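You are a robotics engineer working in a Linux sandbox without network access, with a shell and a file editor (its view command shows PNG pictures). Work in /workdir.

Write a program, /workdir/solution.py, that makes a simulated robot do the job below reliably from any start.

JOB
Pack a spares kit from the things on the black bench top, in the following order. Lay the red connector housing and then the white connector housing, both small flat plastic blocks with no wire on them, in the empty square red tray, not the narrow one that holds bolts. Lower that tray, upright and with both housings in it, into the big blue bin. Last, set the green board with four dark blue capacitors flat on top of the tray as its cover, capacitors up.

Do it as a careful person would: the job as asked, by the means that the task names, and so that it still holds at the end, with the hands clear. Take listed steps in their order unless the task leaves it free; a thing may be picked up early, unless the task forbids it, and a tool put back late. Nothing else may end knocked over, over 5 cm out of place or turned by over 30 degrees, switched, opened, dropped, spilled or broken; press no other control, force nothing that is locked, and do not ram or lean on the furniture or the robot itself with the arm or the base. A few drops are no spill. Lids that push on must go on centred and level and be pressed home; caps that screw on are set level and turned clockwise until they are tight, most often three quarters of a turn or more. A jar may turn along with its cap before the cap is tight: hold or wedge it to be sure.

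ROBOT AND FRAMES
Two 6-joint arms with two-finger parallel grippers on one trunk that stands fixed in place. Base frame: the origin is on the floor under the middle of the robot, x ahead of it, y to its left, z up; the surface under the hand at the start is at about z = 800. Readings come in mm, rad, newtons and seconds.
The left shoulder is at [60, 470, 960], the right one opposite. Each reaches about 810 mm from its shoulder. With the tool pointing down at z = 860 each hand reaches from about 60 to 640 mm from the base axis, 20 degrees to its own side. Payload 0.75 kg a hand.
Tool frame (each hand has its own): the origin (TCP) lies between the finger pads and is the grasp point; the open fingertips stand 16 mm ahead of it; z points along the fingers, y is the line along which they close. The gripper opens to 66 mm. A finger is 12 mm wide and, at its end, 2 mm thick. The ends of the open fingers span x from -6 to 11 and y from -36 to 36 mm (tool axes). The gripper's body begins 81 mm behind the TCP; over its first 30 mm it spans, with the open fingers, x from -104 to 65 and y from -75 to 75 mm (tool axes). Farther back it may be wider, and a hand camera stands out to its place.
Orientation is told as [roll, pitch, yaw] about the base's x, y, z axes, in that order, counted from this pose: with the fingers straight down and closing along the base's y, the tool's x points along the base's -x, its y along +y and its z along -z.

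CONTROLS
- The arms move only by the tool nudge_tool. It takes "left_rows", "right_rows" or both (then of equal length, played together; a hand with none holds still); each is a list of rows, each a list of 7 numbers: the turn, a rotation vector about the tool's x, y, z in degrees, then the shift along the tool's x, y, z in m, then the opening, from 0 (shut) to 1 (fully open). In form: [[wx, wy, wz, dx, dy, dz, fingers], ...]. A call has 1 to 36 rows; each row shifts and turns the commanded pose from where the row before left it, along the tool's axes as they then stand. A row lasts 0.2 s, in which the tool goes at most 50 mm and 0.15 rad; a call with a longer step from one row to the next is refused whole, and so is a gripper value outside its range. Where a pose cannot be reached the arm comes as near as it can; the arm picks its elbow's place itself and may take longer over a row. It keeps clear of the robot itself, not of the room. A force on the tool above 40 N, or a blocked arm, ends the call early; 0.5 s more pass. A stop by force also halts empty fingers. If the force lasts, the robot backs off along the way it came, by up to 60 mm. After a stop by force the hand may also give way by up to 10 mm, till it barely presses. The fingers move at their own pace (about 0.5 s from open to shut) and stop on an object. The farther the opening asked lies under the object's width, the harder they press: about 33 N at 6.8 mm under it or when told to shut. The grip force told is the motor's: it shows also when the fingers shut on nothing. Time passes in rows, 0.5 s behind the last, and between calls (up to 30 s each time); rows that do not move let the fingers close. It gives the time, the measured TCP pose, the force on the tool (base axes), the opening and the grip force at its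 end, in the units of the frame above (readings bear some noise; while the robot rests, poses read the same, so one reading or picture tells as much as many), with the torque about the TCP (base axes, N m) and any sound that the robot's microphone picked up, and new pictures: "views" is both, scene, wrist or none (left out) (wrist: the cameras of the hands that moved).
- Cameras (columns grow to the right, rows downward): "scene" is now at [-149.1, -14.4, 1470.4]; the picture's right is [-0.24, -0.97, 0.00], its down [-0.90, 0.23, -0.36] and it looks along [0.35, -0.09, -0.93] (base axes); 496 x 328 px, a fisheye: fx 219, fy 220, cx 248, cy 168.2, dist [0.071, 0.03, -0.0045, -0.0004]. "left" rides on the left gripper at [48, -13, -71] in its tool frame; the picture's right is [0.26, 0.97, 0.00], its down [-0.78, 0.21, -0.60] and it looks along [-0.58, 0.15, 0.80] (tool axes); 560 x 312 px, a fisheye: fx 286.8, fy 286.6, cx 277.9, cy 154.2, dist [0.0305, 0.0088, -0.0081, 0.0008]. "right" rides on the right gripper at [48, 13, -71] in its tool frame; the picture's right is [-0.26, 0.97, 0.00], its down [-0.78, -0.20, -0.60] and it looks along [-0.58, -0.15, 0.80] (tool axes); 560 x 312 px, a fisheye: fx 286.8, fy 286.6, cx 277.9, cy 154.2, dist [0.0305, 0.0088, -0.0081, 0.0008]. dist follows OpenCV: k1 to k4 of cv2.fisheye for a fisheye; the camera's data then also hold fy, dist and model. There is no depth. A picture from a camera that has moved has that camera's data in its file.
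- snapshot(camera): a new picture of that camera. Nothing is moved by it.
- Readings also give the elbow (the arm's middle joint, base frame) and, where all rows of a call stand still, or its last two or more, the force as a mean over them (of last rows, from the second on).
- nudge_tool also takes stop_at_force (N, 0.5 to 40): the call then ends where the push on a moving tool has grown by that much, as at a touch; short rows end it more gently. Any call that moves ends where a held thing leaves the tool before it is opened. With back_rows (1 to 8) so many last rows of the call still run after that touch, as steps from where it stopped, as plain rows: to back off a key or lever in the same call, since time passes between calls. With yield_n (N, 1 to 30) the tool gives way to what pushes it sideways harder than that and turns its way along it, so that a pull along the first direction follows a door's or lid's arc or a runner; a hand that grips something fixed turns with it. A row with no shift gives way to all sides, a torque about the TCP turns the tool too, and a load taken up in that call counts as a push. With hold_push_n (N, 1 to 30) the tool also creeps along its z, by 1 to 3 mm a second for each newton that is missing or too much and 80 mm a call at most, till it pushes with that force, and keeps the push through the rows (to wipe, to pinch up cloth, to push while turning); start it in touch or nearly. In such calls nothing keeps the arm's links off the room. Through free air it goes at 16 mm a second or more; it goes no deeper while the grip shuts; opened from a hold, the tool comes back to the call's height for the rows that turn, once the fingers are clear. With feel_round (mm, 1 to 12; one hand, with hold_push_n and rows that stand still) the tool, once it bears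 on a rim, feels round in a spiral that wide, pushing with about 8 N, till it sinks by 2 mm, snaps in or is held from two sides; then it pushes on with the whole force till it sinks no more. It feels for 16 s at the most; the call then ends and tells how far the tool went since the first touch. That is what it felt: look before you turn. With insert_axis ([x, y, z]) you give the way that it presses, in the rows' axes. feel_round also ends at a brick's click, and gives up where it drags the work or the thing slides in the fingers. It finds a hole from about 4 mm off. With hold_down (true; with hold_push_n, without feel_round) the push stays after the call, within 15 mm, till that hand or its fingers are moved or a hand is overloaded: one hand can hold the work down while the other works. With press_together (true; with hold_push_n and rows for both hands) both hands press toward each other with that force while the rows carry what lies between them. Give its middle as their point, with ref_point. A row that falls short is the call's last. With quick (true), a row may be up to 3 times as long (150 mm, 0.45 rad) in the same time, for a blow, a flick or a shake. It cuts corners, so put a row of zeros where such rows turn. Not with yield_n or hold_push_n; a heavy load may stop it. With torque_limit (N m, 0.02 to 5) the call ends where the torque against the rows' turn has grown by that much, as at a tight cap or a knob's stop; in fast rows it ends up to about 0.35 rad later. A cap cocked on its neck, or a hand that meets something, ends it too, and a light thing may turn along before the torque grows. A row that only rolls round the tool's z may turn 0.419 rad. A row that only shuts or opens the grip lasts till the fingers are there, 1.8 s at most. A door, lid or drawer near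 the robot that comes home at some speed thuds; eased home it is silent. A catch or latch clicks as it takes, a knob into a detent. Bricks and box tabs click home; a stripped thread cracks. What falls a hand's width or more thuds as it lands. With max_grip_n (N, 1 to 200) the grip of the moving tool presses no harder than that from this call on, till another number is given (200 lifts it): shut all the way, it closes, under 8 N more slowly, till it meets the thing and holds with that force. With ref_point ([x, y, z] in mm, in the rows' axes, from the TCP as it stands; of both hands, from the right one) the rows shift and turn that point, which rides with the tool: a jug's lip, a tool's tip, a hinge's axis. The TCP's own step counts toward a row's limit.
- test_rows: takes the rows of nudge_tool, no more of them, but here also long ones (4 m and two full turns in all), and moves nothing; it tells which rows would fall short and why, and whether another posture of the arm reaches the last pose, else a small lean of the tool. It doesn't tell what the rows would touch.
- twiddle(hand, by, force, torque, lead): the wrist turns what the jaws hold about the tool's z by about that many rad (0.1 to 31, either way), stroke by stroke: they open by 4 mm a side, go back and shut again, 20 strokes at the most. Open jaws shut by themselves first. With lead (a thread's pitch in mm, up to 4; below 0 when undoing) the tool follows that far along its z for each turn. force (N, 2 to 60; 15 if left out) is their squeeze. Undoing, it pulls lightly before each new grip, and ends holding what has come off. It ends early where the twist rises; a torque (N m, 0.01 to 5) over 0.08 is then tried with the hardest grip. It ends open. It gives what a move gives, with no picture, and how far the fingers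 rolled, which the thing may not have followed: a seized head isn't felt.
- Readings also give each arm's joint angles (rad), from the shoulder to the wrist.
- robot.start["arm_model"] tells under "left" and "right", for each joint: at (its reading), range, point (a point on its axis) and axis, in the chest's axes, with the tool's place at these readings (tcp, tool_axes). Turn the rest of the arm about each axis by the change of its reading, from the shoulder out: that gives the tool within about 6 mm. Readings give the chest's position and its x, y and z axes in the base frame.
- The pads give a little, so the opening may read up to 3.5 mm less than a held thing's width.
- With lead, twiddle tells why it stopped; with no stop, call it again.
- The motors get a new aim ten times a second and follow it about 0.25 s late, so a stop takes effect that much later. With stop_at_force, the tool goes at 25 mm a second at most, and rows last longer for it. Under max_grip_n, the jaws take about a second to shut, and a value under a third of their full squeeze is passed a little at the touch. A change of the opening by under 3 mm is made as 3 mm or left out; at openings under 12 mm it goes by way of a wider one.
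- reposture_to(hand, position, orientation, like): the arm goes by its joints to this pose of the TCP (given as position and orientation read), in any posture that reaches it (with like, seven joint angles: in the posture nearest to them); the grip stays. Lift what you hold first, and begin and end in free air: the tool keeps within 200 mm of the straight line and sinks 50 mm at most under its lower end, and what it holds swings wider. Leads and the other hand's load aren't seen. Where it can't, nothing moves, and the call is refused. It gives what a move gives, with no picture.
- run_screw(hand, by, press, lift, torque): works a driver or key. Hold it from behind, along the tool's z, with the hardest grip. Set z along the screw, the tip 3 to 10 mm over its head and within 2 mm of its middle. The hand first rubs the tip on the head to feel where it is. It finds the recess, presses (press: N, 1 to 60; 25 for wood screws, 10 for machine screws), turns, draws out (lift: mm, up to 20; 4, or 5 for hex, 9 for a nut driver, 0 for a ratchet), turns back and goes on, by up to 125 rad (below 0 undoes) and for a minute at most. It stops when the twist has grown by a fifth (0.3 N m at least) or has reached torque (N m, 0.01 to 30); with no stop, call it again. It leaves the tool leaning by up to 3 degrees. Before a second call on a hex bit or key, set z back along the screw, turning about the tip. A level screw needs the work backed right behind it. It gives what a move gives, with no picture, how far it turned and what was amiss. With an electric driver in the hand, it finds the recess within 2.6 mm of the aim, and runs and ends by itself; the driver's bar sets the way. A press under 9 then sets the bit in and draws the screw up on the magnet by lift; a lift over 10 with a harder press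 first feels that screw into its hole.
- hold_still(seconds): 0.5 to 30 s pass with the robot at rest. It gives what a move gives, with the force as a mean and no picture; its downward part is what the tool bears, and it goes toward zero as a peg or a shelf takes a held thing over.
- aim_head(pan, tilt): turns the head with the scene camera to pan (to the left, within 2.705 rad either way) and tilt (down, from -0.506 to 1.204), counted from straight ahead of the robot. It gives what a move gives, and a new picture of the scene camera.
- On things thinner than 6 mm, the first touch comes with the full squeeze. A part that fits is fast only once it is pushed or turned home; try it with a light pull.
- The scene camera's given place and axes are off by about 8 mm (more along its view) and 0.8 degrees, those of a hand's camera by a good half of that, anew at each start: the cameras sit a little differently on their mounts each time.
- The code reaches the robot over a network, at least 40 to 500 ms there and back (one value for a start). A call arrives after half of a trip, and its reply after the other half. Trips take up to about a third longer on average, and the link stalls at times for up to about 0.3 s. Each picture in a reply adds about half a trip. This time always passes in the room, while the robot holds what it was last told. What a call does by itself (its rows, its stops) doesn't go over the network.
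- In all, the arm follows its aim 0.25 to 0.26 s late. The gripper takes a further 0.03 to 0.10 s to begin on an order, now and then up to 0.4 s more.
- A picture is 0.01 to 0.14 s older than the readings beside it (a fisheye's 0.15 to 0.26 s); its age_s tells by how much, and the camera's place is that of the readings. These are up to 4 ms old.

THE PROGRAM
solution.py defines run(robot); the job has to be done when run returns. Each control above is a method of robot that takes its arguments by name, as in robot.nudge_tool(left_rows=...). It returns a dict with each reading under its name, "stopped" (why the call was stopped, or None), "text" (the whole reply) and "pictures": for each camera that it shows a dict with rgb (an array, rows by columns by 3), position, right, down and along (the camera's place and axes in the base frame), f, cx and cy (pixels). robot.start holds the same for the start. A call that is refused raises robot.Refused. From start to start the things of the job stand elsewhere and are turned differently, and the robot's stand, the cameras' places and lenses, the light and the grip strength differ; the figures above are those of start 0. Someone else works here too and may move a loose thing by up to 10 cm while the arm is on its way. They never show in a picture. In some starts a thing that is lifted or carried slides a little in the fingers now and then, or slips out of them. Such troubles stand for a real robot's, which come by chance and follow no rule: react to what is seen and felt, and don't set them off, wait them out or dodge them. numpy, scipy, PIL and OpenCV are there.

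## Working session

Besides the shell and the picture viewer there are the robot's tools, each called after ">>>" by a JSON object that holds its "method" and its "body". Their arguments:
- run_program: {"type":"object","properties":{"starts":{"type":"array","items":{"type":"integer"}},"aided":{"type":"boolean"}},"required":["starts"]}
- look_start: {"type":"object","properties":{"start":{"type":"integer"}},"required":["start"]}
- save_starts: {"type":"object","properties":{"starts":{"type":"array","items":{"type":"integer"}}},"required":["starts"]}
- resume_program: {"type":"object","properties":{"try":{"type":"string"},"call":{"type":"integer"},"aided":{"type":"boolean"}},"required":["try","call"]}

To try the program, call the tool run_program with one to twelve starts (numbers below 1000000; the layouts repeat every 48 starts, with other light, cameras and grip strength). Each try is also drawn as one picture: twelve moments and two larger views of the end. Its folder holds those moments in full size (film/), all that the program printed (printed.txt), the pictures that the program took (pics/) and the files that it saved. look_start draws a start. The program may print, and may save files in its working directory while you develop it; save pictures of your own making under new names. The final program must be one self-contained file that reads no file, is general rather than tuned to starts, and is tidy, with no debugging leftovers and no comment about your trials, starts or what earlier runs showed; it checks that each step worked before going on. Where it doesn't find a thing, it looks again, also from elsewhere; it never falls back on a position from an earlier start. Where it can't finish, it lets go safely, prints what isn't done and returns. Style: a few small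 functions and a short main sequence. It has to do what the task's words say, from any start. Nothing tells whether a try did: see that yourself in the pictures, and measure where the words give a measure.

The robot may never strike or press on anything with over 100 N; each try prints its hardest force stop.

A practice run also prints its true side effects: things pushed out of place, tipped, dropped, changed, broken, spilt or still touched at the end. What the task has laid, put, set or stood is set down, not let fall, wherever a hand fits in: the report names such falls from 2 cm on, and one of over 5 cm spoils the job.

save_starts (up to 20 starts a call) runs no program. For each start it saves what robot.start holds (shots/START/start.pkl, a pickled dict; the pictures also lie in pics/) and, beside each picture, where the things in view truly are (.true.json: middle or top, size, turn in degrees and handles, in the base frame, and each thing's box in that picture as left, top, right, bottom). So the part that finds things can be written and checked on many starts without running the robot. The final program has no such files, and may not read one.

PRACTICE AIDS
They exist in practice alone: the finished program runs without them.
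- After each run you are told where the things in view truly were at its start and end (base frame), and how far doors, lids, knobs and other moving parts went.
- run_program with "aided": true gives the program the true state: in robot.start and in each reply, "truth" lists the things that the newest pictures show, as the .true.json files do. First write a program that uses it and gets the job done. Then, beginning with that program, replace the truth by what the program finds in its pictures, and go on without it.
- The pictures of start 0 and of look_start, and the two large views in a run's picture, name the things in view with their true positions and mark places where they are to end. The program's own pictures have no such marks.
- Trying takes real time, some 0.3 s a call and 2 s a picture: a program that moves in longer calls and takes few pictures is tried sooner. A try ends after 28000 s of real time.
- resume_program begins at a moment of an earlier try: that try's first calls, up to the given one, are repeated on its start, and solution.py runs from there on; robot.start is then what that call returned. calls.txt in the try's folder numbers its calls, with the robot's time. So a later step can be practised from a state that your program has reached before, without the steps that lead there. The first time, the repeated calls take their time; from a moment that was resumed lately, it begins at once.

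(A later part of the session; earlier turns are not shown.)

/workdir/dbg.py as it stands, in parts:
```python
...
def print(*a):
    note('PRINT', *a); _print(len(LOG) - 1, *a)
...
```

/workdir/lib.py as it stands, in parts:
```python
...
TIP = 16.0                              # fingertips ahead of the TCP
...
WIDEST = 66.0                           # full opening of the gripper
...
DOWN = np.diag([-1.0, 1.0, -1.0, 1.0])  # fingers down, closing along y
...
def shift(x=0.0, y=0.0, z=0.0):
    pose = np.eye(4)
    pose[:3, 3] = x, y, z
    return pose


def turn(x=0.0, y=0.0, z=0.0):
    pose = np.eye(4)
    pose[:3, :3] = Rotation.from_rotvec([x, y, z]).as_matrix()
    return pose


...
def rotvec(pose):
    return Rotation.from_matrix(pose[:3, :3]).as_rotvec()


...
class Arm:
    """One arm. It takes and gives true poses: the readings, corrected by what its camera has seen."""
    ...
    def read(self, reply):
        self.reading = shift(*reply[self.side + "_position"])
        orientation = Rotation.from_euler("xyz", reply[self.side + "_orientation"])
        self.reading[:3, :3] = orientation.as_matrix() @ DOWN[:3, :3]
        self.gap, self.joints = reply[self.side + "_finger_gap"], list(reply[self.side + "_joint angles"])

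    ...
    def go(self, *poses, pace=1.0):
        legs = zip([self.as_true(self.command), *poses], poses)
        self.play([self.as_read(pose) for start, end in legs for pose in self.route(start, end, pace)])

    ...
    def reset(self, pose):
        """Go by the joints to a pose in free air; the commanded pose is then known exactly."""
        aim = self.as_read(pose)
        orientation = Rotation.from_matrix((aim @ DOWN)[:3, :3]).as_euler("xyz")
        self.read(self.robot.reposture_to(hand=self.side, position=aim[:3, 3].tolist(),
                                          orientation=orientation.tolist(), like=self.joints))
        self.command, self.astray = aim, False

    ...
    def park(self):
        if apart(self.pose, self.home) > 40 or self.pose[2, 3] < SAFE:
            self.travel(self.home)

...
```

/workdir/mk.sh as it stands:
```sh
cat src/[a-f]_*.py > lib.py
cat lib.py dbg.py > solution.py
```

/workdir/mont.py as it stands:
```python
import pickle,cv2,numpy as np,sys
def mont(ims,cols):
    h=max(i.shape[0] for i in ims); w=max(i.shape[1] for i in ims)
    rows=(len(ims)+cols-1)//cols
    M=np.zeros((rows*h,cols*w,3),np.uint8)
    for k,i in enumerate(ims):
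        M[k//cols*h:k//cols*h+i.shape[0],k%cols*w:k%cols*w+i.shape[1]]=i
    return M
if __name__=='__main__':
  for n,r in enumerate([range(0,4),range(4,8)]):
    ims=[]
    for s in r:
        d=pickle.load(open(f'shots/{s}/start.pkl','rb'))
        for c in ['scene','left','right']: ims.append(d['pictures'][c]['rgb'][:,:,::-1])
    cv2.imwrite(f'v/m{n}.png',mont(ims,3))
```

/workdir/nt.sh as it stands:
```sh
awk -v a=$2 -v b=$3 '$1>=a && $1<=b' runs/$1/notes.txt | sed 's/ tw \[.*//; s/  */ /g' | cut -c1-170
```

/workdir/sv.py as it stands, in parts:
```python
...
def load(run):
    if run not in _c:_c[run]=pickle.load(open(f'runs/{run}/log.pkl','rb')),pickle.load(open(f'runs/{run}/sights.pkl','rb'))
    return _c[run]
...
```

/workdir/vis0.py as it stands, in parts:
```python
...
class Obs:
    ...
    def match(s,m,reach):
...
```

```bash
cd /workdir; cat > /tmp/rd.py <<'E'
import pickle,sys,numpy as np
run=sys.argv[1]
L=pickle.load(open(f'runs/{run}/log.pkl','rb'))
for i in map(int,sys.argv[2:]):
    n,k,r=L[i]
    print('---',i,n,{a:(len(b) if isinstance(b,list) else b) for a,b in k.items()})
    print(r['text'][:1500])
E
cp /tmp/rd.py rd.py; sh nt.sh 014_start10 55 76; python3 rd.py 014_start10 70 71; sh nt.sh 014_start16 66 80;  python3 rd.py 014_start16 76 77
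```

```text
 55 sight l tray r130 first 1.00/0.96 best 1.00/0.96 at [436.3 42.2 800. ] yaw 68.9 tilt 0.0 moved 5.3 err [1.3 1.2] 0.9
 57 sight l red h r130 first 1.00/1.00 best 1.00/1.00 at [443.4 22. 802.5] yaw -66.1 tilt 0.1 moved 4.7 err [ 1.4 -0. ] 0.9
 60 sight r white r130 first 1.00/1.00 best 1.00/1.00 at [ 218.3 -103.3 798.5] yaw 161.7 tilt 0.1 moved 0.7 err [-0.7 -5.3] -0.3
 60 PICK right white housing grasp [19] lean 34 open 34 t 114.3
 63 sight r white r0 first 1.00/1.00 best 1.00/1.00 at [ 221.4 -107.5 797.4] yaw 161.0 tilt 0.1 moved 5.2 err [ 2.4 -9.5] -1.0
 67 sight r white r0 first 1.00/1.00 best 1.00/1.00 at [ 221.1 -108. 797.7] yaw 160.7 tilt 0.1 moved 0.6 err [ 2.1 -10. ] -1.3
 71 grip 33.9 gap 33.9 force 0.1
 71 PRINT Trying again: the right arm stopped short: out of reach.
--- 70 nudge_tool {'right_rows': 1}
t: 131.8
left_position: [249.3, 400.4, 1045.8]
left_orientation: [0.03, -0.009, 0.042]
left_force: [3.6, -2.1, 0.1]
left_wrist_torque: [0.0, -0.11, 0.02]
left_finger_gap: 66.1
left_gripper_force: 0.2
left_joint angles: [0.382, -0.52, 0.0, 2.107, -0.03, 1.56, 0.422]
left_elbow: [-30.0, 506.0, 1249.9]
right_position: [212.3, -105.0, 824.1]
right_orientation: [0.014, -0.539, -0.443]
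right_force: [-1.7, -3.5, 4.7]
right_wrist_torque: [-0.24, 0.03, -0.17]
right_finger_gap: 33.9
right_gripper_force: 0.1
right_joint angles: [1.428, 0.476, 0.0, 1.841, -0.599, 1.068, 2.225]
right_elbow: [87.0, -282.0, 1199.0]
right hand out of reach, approached as far as the arm can: row 1 (row 1: the arm would meet the robot's body; short by 6.0 mm and 0.0 rad)
right joints allow a turn about the tool's z of: [0.0, -0.524]
chest position: [-0.0, 0.1, 960.0]
chest axes: [[1.0, 0.0, 0.0], [0.0, 1.0, 0.0], [0.0, 0.0, 1.0]]
head pan, tilt: [0.002, 0.85]
--- 71 nudge_tool {'right_rows': 2, 'max_grip_n': 200}
t: 132.9
left_position: [249.3, 400.4, 1045.8]
left_orientation: [0.03, -0.009, 0.042]
left_force: [3.3, -1.2, 0.5]
left_mean force: [3.83, -1.84, -0.2]
left_wrist_torque: [0.01, -0.11, -0.01]
left_finger_gap: 66.1
left_gripper_force: 0.0
left_joint angles: [0.382, -0.52, 0.0, 2.107, -0.03, 1.56, 0.422]
left_elbow: [-30.0, 506.0, 1249.9]
right_position: [212.4, -105.0, 824.0]
right_orientation: [0.014, -0.539, -0.443]
right_force: [-0.8, -2.2, 5.1]
right_mean force: [-1.37, -3.09, 5.03]
right_wrist_torque: [-0.2, 0.02, -0.17]
right_finger_gap: 33.9
right_gripper_force: 0.1
right_joint angles: [1.428, 0.476, 0.0, 1.841, -0.599, 1.068, 2.225]
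right_elbow: [87.0, -282.0, 1199.0]
right joints allow a turn about the tool's z of: [0.0, -0.524]
chest position: [-0.0, 0.1, 960.0]
chest axes: [[1.0, 0.0, 0.0], [0.0, 1.0, 0.0], [0.0, 0.0, 1.0]]
head pan, tilt: [0.002, 0.85]
 66 sight l white r130 first 1.00/1.00 best 1.00/1.00 at [212.1 54.5 799.9] yaw 70.8 tilt 0.0 moved 0.9 err [ 0.1 -10.5] 0.8
 66 PICK right white housing grasp [1] lean 13 open 34 t 135.4
 70 sight r white r0 first 0.15/1.00 best 1.00/0.78 at [208.7 73.4 799.9] yaw 70.5 tilt 0.0 moved 19.2 err [-3.3 8.4] 0.5
 74 sight r white r0 first 1.00/1.00 best 1.00/1.00 at [209.1 73.9 799. ] yaw 70.4 tilt 0.0 moved 0.6 err [-2.9 8.9] 0.4
 77 grip 33.9 gap 33.9 force 0.2
 77 PRINT Trying again: the right arm stopped short: out of reach.
--- 76 nudge_tool {'right_rows': 2}
t: 159.0
left_position: [250.6, 399.5, 1047.3]
left_orientation: [-0.002, -0.026, -0.05]
left_force: [3.4, -1.8, -0.3]
left_wrist_torque: [-0.07, -0.1, -0.02]
left_finger_gap: 65.6
left_gripper_force: 0.1
left_joint angles: [0.36, -0.534, 0.0, 2.11, -0.007, 1.541, 0.309]
left_elbow: [-35.0, 505.8, 1248.8]
right_position: [208.0, 67.9, 825.7]
right_orientation: [-0.023, -0.22, 1.222]
right_force: [-3.8, -18.5, 2.8]
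right_wrist_torque: [-0.38, 0.2, 0.0]
right_finger_gap: 33.9
right_gripper_force: 0.0
right_joint angles: [1.318, 0.721, 0.0, 1.283, -0.054, 0.923, 0.124]
right_elbow: [121.1, -234.9, 1146.0]
right hand out of reach, approached as far as the arm can: row 2 (row 2: the arm would meet the robot's body; short by 5.0 mm and 0.0 rad)
right joints allow a turn about the tool's z of: [2.793, -3.142]
chest position: [0.2, -0.1, 960.0]
chest axes: [[1.0, 0.0, 0.0], [0.0, 1.0, 0.0], [0.0, 0.0, 1.0]]
head pan, tilt: [0.002, 0.848]
--- 77 nudge_tool {'right_rows': 2, 'max_grip_n': 200}
t: 160.5
left_position: [250.6, 399.5, 1047.4]
left_orientation: [-0.002, -0.026, -0.05]
left_force: [3.1, -0.6, -0.5]
left_mean force: [3.37, -0.92, -1.02]
left_wrist_torque: [-0.08, -0.05, -0.01]
left_finger_gap: 65.6
left_gripper_force: 0.1
left_joint angles: [0.36, -0.534, 0.0, 2.11, -0.007, 1.543, 0.309]
left_elbow: [-34.9, 506.0, 1247.9]
right_position: [208.0, 68.3, 825.8]
right_orientation: [-0.023, -0.22, 1.222]
right_force: [-4.0, -15.5, 3.3]
right_mean force: [-3.85, -16.96, 3.03]
right_wrist_torque: [-0.32, 0.2, -0.05]
right_finger_gap: 33.9
right_gripper_force: 0.2
right_joint angles: [1.318, 0.721, 0.0, 1.281, -0.054, 0.923, 0.124]
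right_elbow: [121.1, -234.9, 1146.0]
right joints allow a turn about the tool's z of: [2.793, -3.142]
chest position: [0.2, -0.1, 960.0]
chest axes: [[1.0, 0.0, 0.0], [0.0, 1.0, 0.0], [0.0, 0.0, 1.0]]
head pan, tilt: [0.002, 0.848]
```

```bash
cd /workdir; python3 sv.py 014_start10:60,67 014_start16:66,74 c=2; python3 rd.py 014_start18 82 83 | grep -i "reach\|position\|orient"; cat mkex.py; head -30 ex4.py; ls runs/014_start10 runs/014_start10/film
```

```text
left_position: [449.8, -24.1, 832.9]
left_orientation: [-0.002, -0.609, -0.69]
left hand out of reach, approached as far as the arm can: row 1 (row 1: the arm can't take that pose from this posture; short by 0.0 mm and 0.052 rad)
right_position: [250.1, -399.4, 1048.5]
right_orientation: [-0.039, 0.042, -0.068]
chest position: [0.0, 0.0, 960.0]
left_position: [449.8, -24.1, 832.9]
left_orientation: [-0.002, -0.609, -0.69]
right_position: [250.1, -399.4, 1048.5]
right_orientation: [-0.039, 0.042, -0.068]
chest position: [0.0, 0.0, 960.0]
import pickle,sys
L=pickle.load(open('/workdir/runs/010_start10/log.pkl','rb'))
rows=L[155][1]['right_rows']
open('/workdir/solution.py','w').write('''
ROWS=%r
def show(r):
    print(r['t'],r['right_position'][2],r['right_finger_gap'],r['right_gripper_force'],r['stopped'],'thud' in r['text'],[(t['centre'],t['tilt']) for t in r['truth'] if t['name'] in('connector housing','red connector tray') and 'centre' in t])
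def run(robot):
    show(robot.nudge_tool(right_rows=[[0]*7]*2,views='wrist',max_grip_n=%s))
    for rows in %s:
        show(robot.nudge_tool(right_rows=rows,views='wrist'))
'''%(rows,sys.argv[1],{'one':'[ROWS,[[0]*7]*5]','each':'[[r] for r in ROWS]+[[[0]*7]*3]'}[sys.argv[2]]))
def run(robot):
    arms = [Arm(robot, "left"), Arm(robot, "right")]
    bench = Bench(robot, arms)
    for arm in arms:
        arm.calibrate_mount(); arm.park(); arm.reset(arm.home)
    bench.survey(); bench.find(RED)
    for arm, own in zip(arms, (BOARD, BIN)):
        bench.find(own, arm); r0 = arm.rise
        bench.find(TRAY, arm); r1 = arm.rise
        out = []
        spots = [shift(x, y, BENCH) for x in range(250, 460, 30) for y in range(-170, 171, 30)]
        for lo, hi, pitch in ((330, 440, 0), (440, 510, 0), (510, 565, 0), (440, 560, .42)):
            opts = []
            for s in spots:
                tool = s @ turn(z=arm.bearing(s[:3, 3])) @ turn(y=-pitch) @ shift(z=TIP) @ DOWN
                if lo < norm(arm.span(tool)) < hi and arm.strain(tool) < 1: opts.append((bench.room(apply(tool, hand_points(34)), []), tool))
            if not opts: continue
            room, tool = max(opts, key=lambda o: o[0])
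            if room < 15: continue
            arm.opening = 34; arm.travel(shift(z=30) @ tool); arm.lower(shift(z=8) @ tool)
            zs = []
            for k in range(9):
                arm.go(shift(z=-3) @ arm.as_true(arm.command), pace=.2); zs.append((round(arm.reading[2, 3] - tool[2, 3], 1), round((arm.command - arm.reading)[2, 3], 1)))
                if zs[-1][1] < -8: break
            note('TOUCH', arm.side, 'stretch %.0f' % norm(arm.span(tool)), pitch, 'own %.1f tray %.1f' % (r0, r1), 'true rise %.1f' % (-zs[-1][0] + 5 * pitch), [(float(a), float(b)) for a, b in zs[-4:]])
        arm.lift(SAFE)
    bench.use(None)
runs/014_start10:
calls.txt
film
film.png
log.pkl
notes.txt
pics
printed.txt
sights.pkl
solution.py

runs/014_start10/film:
00_0s.png
01_24s.png
02_66s.png
03_94s.png
04_143s.png
05_182s.png
06_255s.png
07_319s.png
08_440s.png
09_542s.png
10_708s.png
11_763s.png
```

View /workdir/v/a.png

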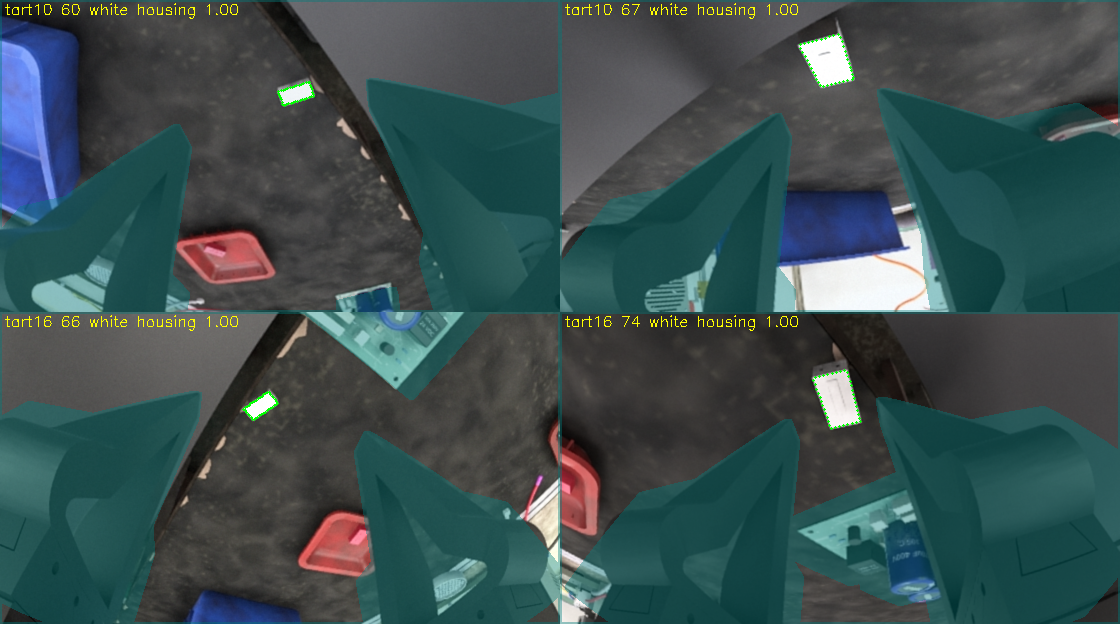

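```bash
cd /workdir; cat > ex5.py <<'E'


def probe(arm, poses, opening):
    rows = []
    cur = arm.command
    for p in poses:
        step = inv(cur) @ p; cur = p
        rows.append([*np.degrees(rotvec(step)), *(step[:3, 3] / 1000), opening / WIDEST])
    r = arm.robot.test_rows(**{arm.side + "_rows": np.array(rows).tolist()})
    return r
def run(robot):
    arm = Arm(robot, "right")
    other = Arm(robot, "left"); other.park()
    arm.opening = 34
    arm.go(shift(260, -50, 930) @ DOWN); arm.reset(shift(260, -50, 930) @ DOWN)
    r = probe(arm, [shift(210, 0, 900) @ DOWN, shift(210, 0, 816) @ DOWN], 34)
    print(r.keys()); print(r['text'])
    for y in (-250, -150, -100, 0, 60):
      for pitch, yaw in ((0, 0), (0, 1.57), (0.3, 0), (0.6, 0), (0.3, 1.57), (-0.3, 0)):
        out = []
        for x in (190, 200, 210, 220, 235):
            R = turn(z=yaw) @ turn(y=-pitch)
            tool = shift(x, y, 800) @ R @ shift(z=TIP) @ DOWN
            r = probe(arm, [shift(z=80) @ tool, shift(z=40) @ tool, tool], 34)
            import re
            m = re.findall(r"row (\d): ([^;]*); short by ([\d.]+)", r['text'])
            out.append(','.join(a + ('B' if 'body' in b else 'J') + c for a, b, c in m) or '-')
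        print(y, pitch, yaw, out)
E
cat lib.py ex5.py > solution.py
```

```text
(no output)
```

>>> {"method": "run_program", "body": {"starts": [10], "aided": true}}

```text
start 10: the program ran to its end; ended at 41 s after 154 calls; force stops 0; side effects: none; picture: runs/015_start10/film.png
truly, at the start (base frame, mm): connector housing middle [304.0, 68.0, 804.0], turned -152.0 degrees; red connector tray top [435.0, 41.0, 803.0], turned 68.0 degrees; connector housing middle [219.0, -98.0, 804.0], turned -18.0 degrees; red connector tray middle [435.0, 41.0, 811.0], turned 68.0 degrees; blue rework bin middle [472.0, -327.0, 840.0], turned -150.0 degrees; capacitor board middle [362.0, 358.0, 825.0], turned 72.0 degrees; brass nut middle [540.0, 280.0, 807.0], turned -80.0 degrees; hex bolt middle [560.0, 275.0, 808.0], turned -74.0 degrees; red bolt tray middle [569.0, 288.0, 811.0], turned -91.0 degrees
truly, at the end (base frame, mm): connector housing middle [304.0, 68.0, 804.0], turned -152.0 degrees; red connector tray top [435.0, 41.0, 803.0], turned 68.0 degrees; connector housing middle [219.0, -98.0, 804.0], turned -18.0 degrees; red connector tray middle [435.0, 41.0, 811.0], turned 68.0 degrees; blue rework bin middle [472.0, -327.0, 840.0], turned -150.0 degrees; capacitor board middle [362.0, 358.0, 825.0], turned 72.0 degrees; brass nut middle [540.0, 280.0, 807.0], turned -80.0 degrees; hex bolt middle [560.0, 275.0, 808.0], turned -74.0 degrees; red bolt tray middle [569.0, 288.0, 811.0], turned -91.0 degrees; hex bolt middle [580.0, 296.0, 808.0], turned 155.0 degrees; hex bolt middle [595.0, 285.0, 808.0], turned 149.0 degrees; screw dish middle [687.0, -36.0, 810.0], turned -90.0 degrees
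dict_keys(['stopped', 'text', 'every row is in reach', 'truth', 'pictures'])
every row is in reach
-250 0 0 ['3B17.0', '-', '-', '-', '-']
-250 0 1.57 ['3B37.0', '3B26.0', '3B4.0', '-', '-']
-250 0.3 0 ['3B32.0', '3B12.0', '-', '-', '-']
-250 0.6 0 ['3B37.0', '3B26.0', '3B16.0', '3B7.0', '-']
-250 0.3 1.57 ['3B39.0', '3B30.0', '3B10.0', '-', '-']
-250 -0.3 0 ['-', '-', '-', '-', '-']
-150 0 0 ['3B19.0', '-', '-', '-', '-']
-150 0 1.57 ['3B37.0', '3B26.0', '3B4.0', '-', '-']
-150 0.3 0 ['3B32.0', '3B13.0', '-', '-', '-']
-150 0.6 0 ['3B36.0', '3B27.0', '3B17.0', '3B7.0', '-']
-150 0.3 1.57 ['3B39.0', '3B30.0', '3B10.0', '-', '-']
-150 -0.3 0 ['-', '-', '-', '-', '-']
-100 0 0 ['3B16.0', '-', '-', '-', '-']
-100 0 1.57 ['3B37.0', '3B26.0', '3B4.0', '-', '-']
-100 0.3 0 ['3B30.0', '3B11.0', '-', '-', '-']
-100 0.6 0 ['3B36.0', '3B26.0', '3B17.0', '3B7.0', '-']
-100 0.3 1.57 ['3B39.0', '3B30.0', '3B10.0', '-', '-']
-100 -0.3 0 ['-', '-', '-', '-', '-']
0 0 0 ['3B16.0', '-', '-', '-', '-']
0 0 1.57 ['3B37.0', '3B26.0', '3B4.0', '-', '-']
0 0.3 0 ['3B30.0', '3B11.0', '-', '-', '-']
0 0.6 0 ['3B36.0', '3B26.0', '3B17.0', '3B7.0', '-']
0 0.3 1.57 ['3B39.0', '3B30.0', '3B10.0', '-', '-']
0 -0.3 0 ['-', '-', '-', '-', '-']
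60 0 0 ['3B19.0', '-', '-', '-', '-']
60 0 1.57 ['3B37.0', '3B26.0', '3B4.0', '-', '-']
60 0.3 0 ['3B32.0', '3B13.0', '-', '-', '-']
60 0.6 0 ['3B36.0', '3B27.0', '3B17.0', '3B7.0', '-']
60 0.3 1.57 ['3B39.0', '3B30.0', '3B10.0', '-', '-']
60 -0.3 0 ['-', '-', '-', '-', '-']
```

```bash
cd /workdir; sh mk.sh; python3 rd.py 014_start18 82 | grep -i "left"; python3 - <<'E'
import pickle
L=pickle.load(open('runs/014_start18/log.pkl','rb'))
print(L[0][2]['arm_model']['left']['range'], L[0][2]['arm_model']['right']['range'])
E
sh nt.sh 014_start18 70 90; echo; sh nt.sh 014_start18 150 300
```

```text
--- 82 nudge_tool {'left_rows': 2, 'max_grip_n': 200}
left_position: [449.8, -24.1, 832.9]
left_orientation: [-0.002, -0.609, -0.69]
left_force: [2.8, -3.2, 1.5]
left_mean force: [2.63, -3.69, 1.21]
left_wrist_torque: [0.39, 0.18, 0.15]
left_finger_gap: 21.9
left_gripper_force: 0.1
left_joint angles: [0.949, 0.77, 0.0, 1.276, -0.295, 0.522, 0.471]
left_elbow: [206.9, 266.0, 1134.1]
left hand out of reach, approached as far as the arm can: row 1 (row 1: the arm can't take that pose from this posture; short by 0.0 mm and 0.052 rad)
left joints allow a turn about the tool's z of: [3.491, -2.618]
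[[-3.05433, 3.05433], [-1.81514, 1.22173], [0.0, 0.0], [0.03491, 3.10669], [-3.05433, 3.05433], [-1.8326, 2.19911], [-3.05433, 3.05433]] [[-3.05433, 3.05433], [-1.81514, 1.22173], [0.0, 0.0], [0.03491, 3.10669], [-3.05433, 3.05433], [-1.8326, 2.19911], [-3.05433, 3.05433]]
 70 sight l white r0 first 1.00/1.00 best 1.00/1.00 at [ 229.5 -101.5 802.7] yaw 87.8 tilt 0.1 moved 0.7 err [-0.5 -1.5] -0.2
 72 lower l from [-1.3 1.4 23.3] to [0.1 1.9 0.7] lead [ 3.4 -5.4 7.1] calls 2 stretch 486
 73 grip 0 gap 12.9 force 32.1
 75 carry underside [32, 47] lead [ 5.7 -5.3 18.6] gap 12.9
 76 sight l tray r0 first 0.77/0.66 best 0.87/0.68 at [455.6 -7.9 802.4] yaw 171.9 tilt 1.4 moved 7.7 err [-0.4 -1.9] -0.1
 77 carry underside [56] lead [ 1.5 -4.6 10.5] gap 12.9
 81 lower l from [-0.6 2. 23.5] to [ 3.5 -4.5 9.1] lead [-4.2 1.1 -9.5] calls 3 stretch 516
 83 grip 22 gap 21.9 force 0.0
 83 PRINT Trying again: the left arm stopped short: out of reach.
 89 sight r tray r130 first 1.00/1.00 best 1.00/1.00 at [458.5 -13.6 800. ] yaw 172.4 tilt 0.0 moved 6.4 err [ 2.5 -7.6] 0.4

153 sight r board r0 first 0.87/0.62 best 0.87/0.62 at [312.9 50. 798.2] yaw 109.0 tilt 1.0 moved 8.7 err [ 3.9 -8. ] 1.0
157 sight r board r0 first 0.88/0.62 best 0.88/0.62 at [312.6 50.5 798.5] yaw 108.9 tilt 0.7 moved 0.6 err [ 3.6 -7.5] 0.9
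161 lower r from [-0.1 -0.5 36.4] to [-0.2 -1.7 1.1] lead [1.1 1.1 3. ] calls 4 stretch 544
162 grip 0 gap 62.1 force 31.9
164 carry underside [82, 104] lead [ 0.4 -3. 19.9] gap 61.2
165 sight r bin r0 first 1.00/0.46 best 1.00/0.46 at [ 441.4 -208.3 799.2] yaw 82.1 tilt 0.6 moved 3.9 err [ 5.4 -7.3] 0.1
166 carry underside [85] lead [4.5 0.9 9.6] gap 61.2
171 lower r from [-2.1 1.5 26.1] to [2.3 0.7 4.3] lead [-0.1 -3.3 -7. ] calls 4 stretch 475
172 grip 66.0 gap 66.0 force 0.0
175 sight r bin r130 first 1.00/0.59 best 1.00/0.59 at [ 438.4 -207.6 800. ] yaw 82.6 tilt 0.0 moved 1.5 err [ 2.4 -6.6] 0.6
177 sight r board r130 first 0.97/0.90 best 0.97/0.90 at [ 470.8 -204. 826. ] yaw -2.9 tilt 0.0 moved 5.5 err [ 3.8 -4. ] 0.1
178 END t 353.6 cpu 17
```

```bash
cd /workdir; sh nt.sh 014_start11 0 82; echo ...; sh nt.sh 014_start11 124 150
```

```text
 11 sight l board r130 first 0.95/0.81 best 0.95/0.81 at [338. 271.3 800. ] yaw 47.1 tilt 0.0 moved 21.1 err [-2. -7.7] -5.9
 13 sight l board r130 first 0.91/0.93 best 0.91/0.93 at [341.8 265.3 800. ] yaw 46.9 tilt 0.0 moved 7.0 err [ 1.8 -13.7] -6.1
 15 sight l board r130 first 0.96/0.72 best 0.96/0.72 at [335.5 272.7 800. ] yaw 47.1 tilt 0.0 moved 2.9 err [-4.5 -6.3] -5.9
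 17 sight l tray r130 first 0.56/1.00 best 0.65/0.89 NONE
 21 sight l tray r130 first 0.55/1.00 best 0.65/0.89 NONE
 23 sight l tray r130 first 1.00/0.89 best 1.00/0.89 at [464.3 91. 800. ] yaw 115.2 tilt 0.0 moved 21.4 err [-1.7 -6. ] 0.2
 26 sight r bin r130 first 0.70/0.57 best 1.00/0.52 at [ 421.2 -189.2 800. ] yaw 81.1 tilt 0.0 moved 30.3 err [ 2.2 -7.2] -0.9
 28 sight r bin r130 first 1.00/0.62 best 1.00/0.62 at [ 422.2 -187.4 800. ] yaw 81.2 tilt 0.0 moved 2.1 err [ 3.2 -5.4] -0.8
 30 sight r bin r130 first 1.00/0.63 best 1.00/0.63 at [ 421.3 -191.1 800. ] yaw 81.3 tilt 0.0 moved 1.9 err [ 2.3 -9.1] -0.7
 32 sight r tray r130 first 1.00/0.96 best 1.00/0.96 at [466.4 88.4 800. ] yaw 115.2 tilt 0.0 moved 3.3 err [ 0.4 -8.6] 0.2
 35 sight l red h r130 first 0.15/1.00 best 0.97/1.00 at [275. 126.1 802. ] yaw 0.1 tilt 0.1 moved 24.8 err [ -2. -10.9] 0.1
 37 sight l white r130 first 0.33/1.00 best 0.95/0.50 at [329.9 198.6 799.8] yaw 142.2 tilt 0.0 moved 113.6 err [52.9 61.6] -37.8
 39 sight l white r130 first 0.94/0.40 best 0.94/0.40 at [333.5 204.9 800. ] yaw 141.8 tilt 0.0 moved 7.3 err [56.5 67.9] -38.2
 41 sight l red h r130 first 1.00/1.00 best 1.00/1.00 at [274.7 124.6 801.2] yaw -1.1 tilt 0.0 moved 1.5 err [ -2.3 -12.4] -1.1
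 41 PICK left red housing grasp [1] lean 13 open 34 t 89.7
 44 sight l red h r0 first 0.93/1.00 best 0.93/1.00 at [271. 123.9 803.8] yaw -1.6 tilt 0.1 moved 3.7 err [ -6. -13.1] -1.6
 47 lower l from [ 3.3 0.3 26.1] to [-1.3 -1.3 -0.2] lead [ 0.5 0.7 -0.2] calls 3 stretch 376
 48 grip 0 gap 13.0 force 32.9
 50 carry underside [47, 60] lead [ 4. -1.1 6.1] gap 12.8
 51 sight l tray r0 first 0.97/0.50 best 0.97/0.50 at [463.9 89.9 799.7] yaw 114.1 tilt 0.5 moved 2.8 err [-2.1 -7.1] -0.9
 52 carry underside [60] lead [ 1.7 -4.2 6. ] gap 12.8
 58 lower l from [ 0.4 1.8 27.4] to [ 2. -2.5 2.8] lead [-2.1 0.6 -5.4] calls 5 stretch 494
 59 grip 22 gap 21.5 force 0.1
 62 sight l tray r130 first 1.00/1.00 best 1.00/1.00 at [465.8 90.6 800. ] yaw 114.7 tilt 0.0 moved 2.0 err [-1.2 -6.4] -0.3
 64 sight l red h r130 first 0.95/1.00 best 0.95/1.00 at [464.2 102.8 800.9] yaw -65.4 tilt 0.1 moved 6.3 err [ 1.2 -8.2] -0.4
 66 sight l white r130 first 1.00/0.35 best 1.00/0.35 at [334.3 206.7 800. ] yaw 142.0 tilt 0.0 moved 1.9 err [ 86.3 104.7] -14.0
 66 PRINT Trying again: no hand can move the white housing.
 68 sight l tray r130 first 1.00/1.00 best 1.00/1.00 at [465.7 90.3 800. ] yaw 114.8 tilt 0.0 moved 0.3 err [-1.3 -6.7] -0.2
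 70 sight l red h r130 first 0.97/1.00 best 0.97/1.00 at [463.6 103. 802.5] yaw -64.7 tilt 0.1 moved 0.6 err [ 0.6 -8. ] 0.3
 72 sight l white r130 first 1.00/0.38 best 1.00/0.38 at [334.5 205.9 799.8] yaw 142.2 tilt 0.0 moved 0.8 err [ 86.5 103.9] -13.8
 74 sight l white r130 first 1.00/0.35 best 1.00/0.35 at [333.9 206.3 800. ] yaw 142.4 tilt 0.0 moved 0.8 err [ 85.9 104.3] -13.6
 74 PRINT Trying again: no hand can move the white housing.
 76 sight l tray r130 first 1.00/1.00 best 1.00/1.00 at [465.4 90.5 800. ] yaw 114.7 tilt 0.0 moved 0.3 err [-1.6 -6.5] -0.3
 78 sight l red h r130 first 1.00/1.00 best 1.00/1.00 at [463.2 103.2 801.7] yaw -64.7 tilt 0.1 moved 0.2 err [ 0.2 -7.8] 0.3
 80 sight l white r130 first 1.00/0.35 best 1.00/0.35 at [333.7 206.5 800. ] yaw 142.3 tilt 0.0 moved 0.3 err [ 85.7 104.5] -13.7
 82 sight l white r130 first 1.00/0.38 best 1.00/0.38 at [333.8 206.4 799.9] yaw 141.6 tilt 0.0 moved 0.2 err [ 85.8 104.4] -14.4
 82 PRINT Trying again: no hand can move the white housing.
...
124 sight l tray r130 first 1.00/1.00 best 1.00/1.00 at [465.7 90.7 800. ] yaw 114.8 tilt 0.0 moved 0.5 err [-1.3 -6.3] -0.2
126 sight l red h r130 first 1.00/1.00 best 1.00/1.00 at [464.1 103.1 801.9] yaw -64.4 tilt 0.1 moved 0.5 err [ 1.1 -7.9] 0.6
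128 sight l white r130 first 1.00/0.35 best 1.00/0.35 at [334.9 206. 800. ] yaw 142.5 tilt 0.0 moved 1.0 err [ 86.9 104. ] -13.5
130 sight l white r130 first 1.00/0.35 best 1.00/0.35 at [334.1 206.6 800. ] yaw 142.6 tilt 0.0 moved 1.0 err [ 86.1 104.6] -13.4
130 PRINT Trying again: no hand can move the white housing.
132 sight l tray r130 first 1.00/1.00 best 1.00/1.00 at [465.8 91.7 800. ] yaw 114.7 tilt 0.0 moved 1.1 err [-1.2 -5.3] -0.3
134 sight l red h r130 first 0.95/1.00 best 0.95/1.00 at [464. 104.2 802. ] yaw -65.1 tilt 0.1 moved 0.2 err [ 1. -6.8] -0.1
136 sight l white r130 first 0.00/0.00 best 1.00/0.57 at [247.4 97.6 799.9] yaw 66.0 tilt 0.0 moved 139.3 err [-0.6 -4.4] 0.0
138 sight l white r130 first 1.00/1.00 best 1.00/1.00 at [244.7 90.3 800.9] yaw 66.0 tilt 0.1 moved 7.8 err [ -3.3 -11.7] 0.0
140 sight l white r130 first 1.00/1.00 best 1.00/1.00 at [244.5 90.4 801.6] yaw 66.3 tilt 0.1 moved 0.1 err [ -3.5 -11.6] 0.3
140 PICK left white housing grasp [24] lean 24 open 48 t 270.4
143 sight l white r0 first 1.00/1.00 best 1.00/1.00 at [239.1 86.7 802.8] yaw 65.1 tilt 0.0 moved 6.6 err [ -8.9 -15.3] -0.9
147 sight l white r0 first 1.00/1.00 best 1.00/1.00 at [239.2 86.3 802.3] yaw 65.2 tilt 0.0 moved 0.4 err [ -8.8 -15.7] -0.8
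150 lower l from [-1.2 0.1 28.7] to [ 0.2 0. -0.3] lead [ 1.4 0.3 -0.6] calls 3 stretch 353
```

```bash
cd /workdir; python3 sv.py 014_start11:17,21,37,39,66,136 c=2
```

```text
(no output)
```

View /workdir/v/a.png

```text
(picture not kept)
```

```bash
cd /workdir; sh nt.sh 014_start18 90 153; python3 - <<'E'
import pickle
L=pickle.load(open('runs/014_start18/log.pkl','rb'))
last=None
for i,(n,k,r) in enumerate(L):
    T=[(t['name'][:9],t['centre'],t['yaw'],t.get('tilt')) for t in r.get('truth',[]) if 'centre' in t and t['name'] in('red connector tray','blue rework bin','capacitor board')]
    if T!=last and i>100: print(i,T)
    last=T
E
```

```text
 91 sight r red h r130 first 0.00/1.00 best 0.75/1.00 at [474.3 -36.1 803.5] yaw 126.9 tilt 0.0 moved 35.0 err [ 2.3 -6.1] -0.1
 93 sight r white r130 first 0.00/1.00 best 0.00/1.00 NONE
 97 sight r white r130 first 0.42/1.00 best 1.00/1.00 at [456.3 -35.5 803.1] yaw 127.7 tilt 0.1 moved 13.0 err [ 2.3 -6.5] 0.7
 99 sight r tray r130 first 1.00/0.93 best 1.00/0.93 at [457.8 -13.7 800. ] yaw 172.4 tilt 0.0 moved 0.7 err [ 1.8 -7.7] 0.4
 99 PICK right tray grasp [15] lean 21 open 26 t 197.7
102 sight r tray r0 first 1.00/0.54 best 1.00/0.54 at [460.7 -12.7 800.7] yaw 171.3 tilt 1.0 moved 3.1 err [ 4.7 -6.7] -0.7
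106 lower r from [-2.5 -2.7 31.3] to [-0.9 -0.6 -0.9] lead [0.1 1.9 3.9] calls 4 stretch 563
107 grip 0 gap 2.3 force 14.4
109 carry underside [86, 110] lead [ 1.4 -0.6 13.8] gap 2.3
110 sight r bin r0 first 0.78/0.23 best 0.78/0.23 at [ 440.4 -206.3 800.6] yaw 81.7 tilt 0.1 moved 2.7 err [ 4.4 -5.3] -0.3
111 carry underside [117] lead [3. 2.2 7.2] gap 2.3
115 lower r from [-0.5 -0.1 26.9] to [-0.1 0.6 -0.9] lead [ 0.8 -0.6 2.9] calls 3 stretch 416
116 grip 24 gap 24.4 force 0.1
119 sight r bin r130 first 1.00/0.59 best 1.00/0.59 at [ 438.3 -207.2 800. ] yaw 82.5 tilt 0.0 moved 0.4 err [ 2.3 -6.2] 0.5
121 sight r tray r130 first 1.00/1.00 best 1.00/1.00 at [ 470.4 -208.1 804. ] yaw 173.4 tilt 0.0 moved 6.9 err [ 1.4 -4.1] 0.4
123 sight r red h r130 first 0.97/1.00 best 0.97/1.00 at [ 487. -227. 808.2] yaw 128.0 tilt 0.0 moved 3.4 err [ 1. -3.] -0.0
125 sight r white r130 first 1.00/1.00 best 1.00/1.00 at [ 470.3 -230.1 806.5] yaw 123.0 tilt 0.0 moved 1.7 err [ 2.3 -4.1] -1.0
128 sight l board r130 first 0.97/0.88 best 0.97/0.88 at [270.8 132.5 800. ] yaw 108.1 tilt 0.0 moved 1.0 err [3.8 0.5] 0.1
128 PICK left board grasp [3] lean 0 open 66.0 t 249.2
131 sight l board r0 first 0.03/0.52 best 0.93/0.58 at [308.2 58.9 801. ] yaw 108.0 tilt 0.2 moved 82.6 err [-0.8 0.9] -0.0
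132 grip 66.0 gap 65.5 force 0.1
132 PRINT Trying again: the board is not where it was.
136 sight r bin r130 first 1.00/0.59 best 1.00/0.59 at [ 438.2 -206.1 800. ] yaw 82.5 tilt 0.0 moved 1.1 err [ 2.2 -5.1] 0.5
139 sight l board r130 first 0.97/0.90 best 0.97/0.90 at [312.6 59.1 800. ] yaw 108.3 tilt 0.0 moved 4.4 err [3.6 1.1] 0.3
142 sight r tray r130 first 1.00/1.00 best 1.00/1.00 at [ 470.4 -208.1 804. ] yaw 173.4 tilt 0.0 moved 1.1 err [ 1.4 -4.1] 0.4
144 sight r red h r130 first 0.95/1.00 best 0.95/1.00 at [ 487.1 -226.7 808. ] yaw 127.5 tilt 0.0 moved 0.3 err [ 1.1 -2.7] -0.5
146 sight r white r130 first 1.00/1.00 best 1.00/1.00 at [ 469.8 -229.6 806.1] yaw 123.3 tilt 0.0 moved 0.7 err [ 1.8 -3.6] -0.7
149 sight l board r130 first 0.97/0.88 best 0.97/0.88 at [312.5 58.7 800. ] yaw 108.3 tilt 0.0 moved 0.4 err [3.5 0.7] 0.3
149 PICK right board grasp [1] lean 10 open 66.0 t 300.1
153 sight r board r0 first 0.87/0.62 best 0.87/0.62 at [312.9 50. 798.2] yaw 109.0 tilt 1.0 moved 8.7 err [ 3.9 -8. ] 1.0
107 [('red conne', [453.0, -6.0, 812.0], 172.0, 1), ('blue rewo', [436.0, -201.0, 840.0], 82.0, 0), ('capacitor', [267.0, 132.0, 825.0], 108.0, 0)]
108 [('red conne', [448.0, -16.0, 900.0], 172.0, 3), ('blue rewo', [436.0, -201.0, 840.0], 82.0, 0), ('capacitor', [267.0, 132.0, 825.0], 108.0, 0)]
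109 [('red conne', [457.0, -301.0, 926.0], 173.0, 2), ('blue rewo', [436.0, -201.0, 840.0], 82.0, 0), ('capacitor', [267.0, 132.0, 825.0], 108.0, 0)]
111 [('red conne', [467.0, -207.0, 932.0], 173.0, 0), ('blue rewo', [436.0, -201.0, 840.0], 82.0, 0), ('capacitor', [267.0, 132.0, 825.0], 108.0, 0)]
112 [('red conne', [469.0, -205.0, 845.0], 173.0, 0), ('blue rewo', [436.0, -201.0, 840.0], 82.0, 0), ('capacitor', [267.0, 132.0, 825.0], 108.0, 0)]
113 [('red conne', [469.0, -205.0, 835.0], 173.0, 0), ('blue rewo', [436.0, -201.0, 840.0], 82.0, 0), ('capacitor', [267.0, 132.0, 825.0], 108.0, 0)]
114 [('red conne', [469.0, -204.0, 825.0], 173.0, 0), ('blue rewo', [436.0, -201.0, 840.0], 82.0, 0), ('capacitor', [267.0, 132.0, 825.0], 108.0, 0)]
115 [('red conne', [469.0, -204.0, 817.0], 173.0, 0), ('blue rewo', [436.0, -201.0, 840.0], 82.0, 0), ('capacitor', [267.0, 132.0, 825.0], 108.0, 0)]
116 [('red conne', [469.0, -204.0, 815.0], 173.0, 0), ('blue rewo', [436.0, -201.0, 840.0], 82.0, 0), ('capacitor', [267.0, 132.0, 825.0], 108.0, 0)]
130 [('red conne', [469.0, -204.0, 815.0], 173.0, 0), ('blue rewo', [436.0, -201.0, 840.0], 82.0, 0), ('capacitor', [297.0, 80.0, 826.0], 107.0, 0)]
131 [('red conne', [469.0, -204.0, 815.0], 173.0, 0), ('blue rewo', [436.0, -201.0, 840.0], 82.0, 0), ('capacitor', [309.0, 58.0, 825.0], 108.0, 0)]
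162 [('red conne', [469.0, -204.0, 815.0], 173.0, 0), ('blue rewo', [436.0, -201.0, 840.0], 82.0, 0), ('capacitor', [309.0, 57.0, 826.0], 109.0, 0)]
163 [('red conne', [469.0, -204.0, 815.0], 173.0, 0), ('blue rewo', [436.0, -201.0, 840.0], 82.0, 0), ('capacitor', [308.0, 55.0, 904.0], 112.0, 10)]
164 [('red conne', [469.0, -204.0, 815.0], 173.0, 0), ('blue rewo', [436.0, -201.0, 840.0], 82.0, 0), ('capacitor', [367.0, -184.0, 925.0], -3.0, 11)]
165 [('red conne', [469.0, -204.0, 815.0], 173.0, 0), ('blue rewo', [436.0, -201.0, 840.0], 82.0, 0), ('capacitor', [366.0, -186.0, 925.0], -3.0, 11)]
166 [('red conne', [469.0, -204.0, 815.0], 173.0, 0), ('blue rewo', [436.0, -201.0, 840.0], 82.0, 0), ('capacitor', [460.0, -200.0, 907.0], -3.0, 10)]
167 [('red conne', [469.0, -204.0, 815.0], 173.0, 0), ('blue rewo', [436.0, -201.0, 840.0], 82.0, 0), ('capacitor', [463.0, -197.0, 873.0], -3.0, 10)]
168 [('red conne', [474.0, -205.0, 815.0], 173.0, 0), ('blue rewo', [436.0, -201.0, 840.0], 82.0, 0), ('capacitor', [463.0, -199.0, 859.0], -5.0, 7)]
169 [('red conne', [480.0, -205.0, 815.0], 172.0, 0), ('blue rewo', [436.0, -201.0, 840.0], 82.0, 0), ('capacitor', [466.0, -199.0, 853.0], -4.0, 2)]
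170 [('red conne', [480.0, -205.0, 815.0], 172.0, 0), ('blue rewo', [436.0, -201.0, 840.0], 82.0, 0), ('capacitor', [467.0, -199.0, 851.0], -4.0, 0)]
171 [('red conne', [481.0, -205.0, 815.0], 172.0, 0), ('blue rewo', [436.0, -201.0, 840.0], 82.0, 0), ('capacitor', [468.0, -199.0, 851.0], -4.0, 0)]
173 [('red conne', [481.0, -205.0, 815.0], 172.0, 0), ('blue rewo', [436.0, -201.0, 840.0], 82.0, 0), ('capacitor', [467.0, -200.0, 851.0], -3.0, 0)]
```

```bash
cd /workdir; cat > an11.py <<'E'
import pickle,glob,re,os,numpy as np,sys
for d in sorted(glob.glob('runs/01[0-4]_*')):
    if not os.path.exists(d+'/notes.txt'): continue
    N=open(d+'/notes.txt').read().split('\n'); L=pickle.load(open(d+'/log.pkl','rb'))
    for j,l in enumerate(N):
        m=re.match(r'\s*(\d+) PICK (\w+) board grasp \[(\d+)\] lean (\d+)',l)
        if m:
            out=[]
            for l2 in N[j+1:]:
                if 'PICK' in l2: break
                if 'carry' in l2:
                    i=int(l2.split()[0]); T=[t for t in L[i][2].get('truth',[]) if t['name']=='capacitor board' and 'centre' in t]
                    out.append((T[0].get('tilt') if T else None, l2.split()[-1]))
            if out: print(d[5:],m.group(2)[0],'g',m.group(3),'lean',m.group(4),out)
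    del L
E
python3 an11.py; grep -h "sight . \(white\|red h\) r130" runs/01[2-4]_*/notes.txt | grep -v NONE | awk '{for(i=1;i<=NF;i++) if($i=="best") print $(i+1)}' | sort | uniq -c | sort -k2 | awk '{printf "%s:%s ",$2,$1}'
```

```text
010_start0 l g 6 lean 0 [(3, '60.2')]
010_start0 r g 0 lean 0 [(3, '59.5'), (3, '59.5')]
010_start11 l g 9 lean 0 [(0, '0.0')]
010_start11 l g 9 lean 0 [(2, '58.0')]
010_start11 r g 1 lean 10 [(4, '60.5'), (5, '60.2')]
010_start11 r g 1 lean 10 [(6, '60.0'), (5, '60.0')]
010_start12 l g 0 lean 0 [(2, '59.5')]
010_start12 r g 0 lean 0 [(1, '59.8'), (2, '59.8')]
010_start13 l g 0 lean 0 [(0, '0.0')]
010_start13 l g 0 lean 0 [(0, '0.0')]
010_start13 r g 0 lean 0 [(1, '60.1'), (1, '60.1')]
010_start2 l g 6 lean 0 [(2, '59.5')]
010_start2 r g 0 lean 0 [(2, '60.5'), (1, '60.5')]
010_start3 l g 0 lean 0 [(4, '59.4')]
010_start3 r g 0 lean 0 [(3, '59.6'), (3, '59.6')]
010_start5 l g 6 lean 0 [(2, '59.5')]
010_start5 r g 0 lean 0 [(1, '59.8'), (1, '59.8')]
010_start6 l g 0 lean 0 [(2, '60.2')]
010_start6 r g 0 lean 0 [(4, '60.8'), (3, '60.8')]
010_start7 l g 0 lean 0 [(1, '59.8')]
010_start8 r g 0 lean 0 [(1, '60.0'), (1, '60.0')]
010_start9 l g 0 lean 0 [(1, '59.7')]
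014_start11 l g 6 lean 0 [(3, '59.5')]
014_start11 l g 6 lean 0 [(2, '59.8')]
014_start11 r g 1 lean 10 [(7, '60.2'), (6, '60.2')]
014_start13 l g 3 lean 0 [(4, '58.4')]
014_start13 r g 0 lean 0 [(0, '0.0')]
014_start13 r g 0 lean 0 [(2, '59.4'), (2, '59.4')]
014_start14 l g 6 lean 0 [(1, '59.4')]
014_start14 r g 1 lean 10 [(4, '59.4'), (4, '59.4')]
014_start15 l g 9 lean 0 [(2, '58.2')]
014_start15 l g 7 lean 10 [(1, '61.6')]
014_start15 r g 0 lean 0 [(1, '59.9'), (1, '59.9')]
014_start17 l g 2 lean 10 [(0, '0.0')]
014_start17 l g 10 lean 10 [(4, '58.6')]
014_start17 r g 11 lean 10 [(0, '0.0')]
014_start17 r g 11 lean 10 [(2, '60.0'), (2, '60.0'), (4, '59.2')]
014_start18 r g 1 lean 10 [(11, '61.2'), (10, '61.2')]
014_start19 l g 3 lean 0 [(2, '58.5')]
014_start19 r g 1 lean 10 [(1, '59.8'), (1, '59.8')]
014_start7 l g 10 lean 10 [(1, '59.8')]
014_start7 r g 4 lean 10 [(2, '59.2'), (2, '59.2')]
014_start8 l g 6 lean 0 [(1, '59.5')]
014_start8 r g 0 lean 0 [(1, '59.5'), (1, '59.5')]
014_start9 l g 3 lean 0 [(2, '58.5')]
014_start9 l g 7 lean 10 [(2, '61.2')]
014_start9 r g 1 lean 10 [(0, '0.0')]
014_start9 r g 1 lean 10 [(3, '59.3'), (3, '58.9')]
0.75/1.00:1 0.82/1.00:1 0.85/1.00:5 0.88/1.00:4 0.90/1.00:3 0.93/0.35:1 0.93/0.38:1 0.93/1.00:7 0.94/0.40:1 0.95/0.50:1 0.95/1.00:22 0.97/1.00:37 1.00/0.35:11 1.00/0.38:4 1.00/0.57:1 1.00/1.00:173 
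```

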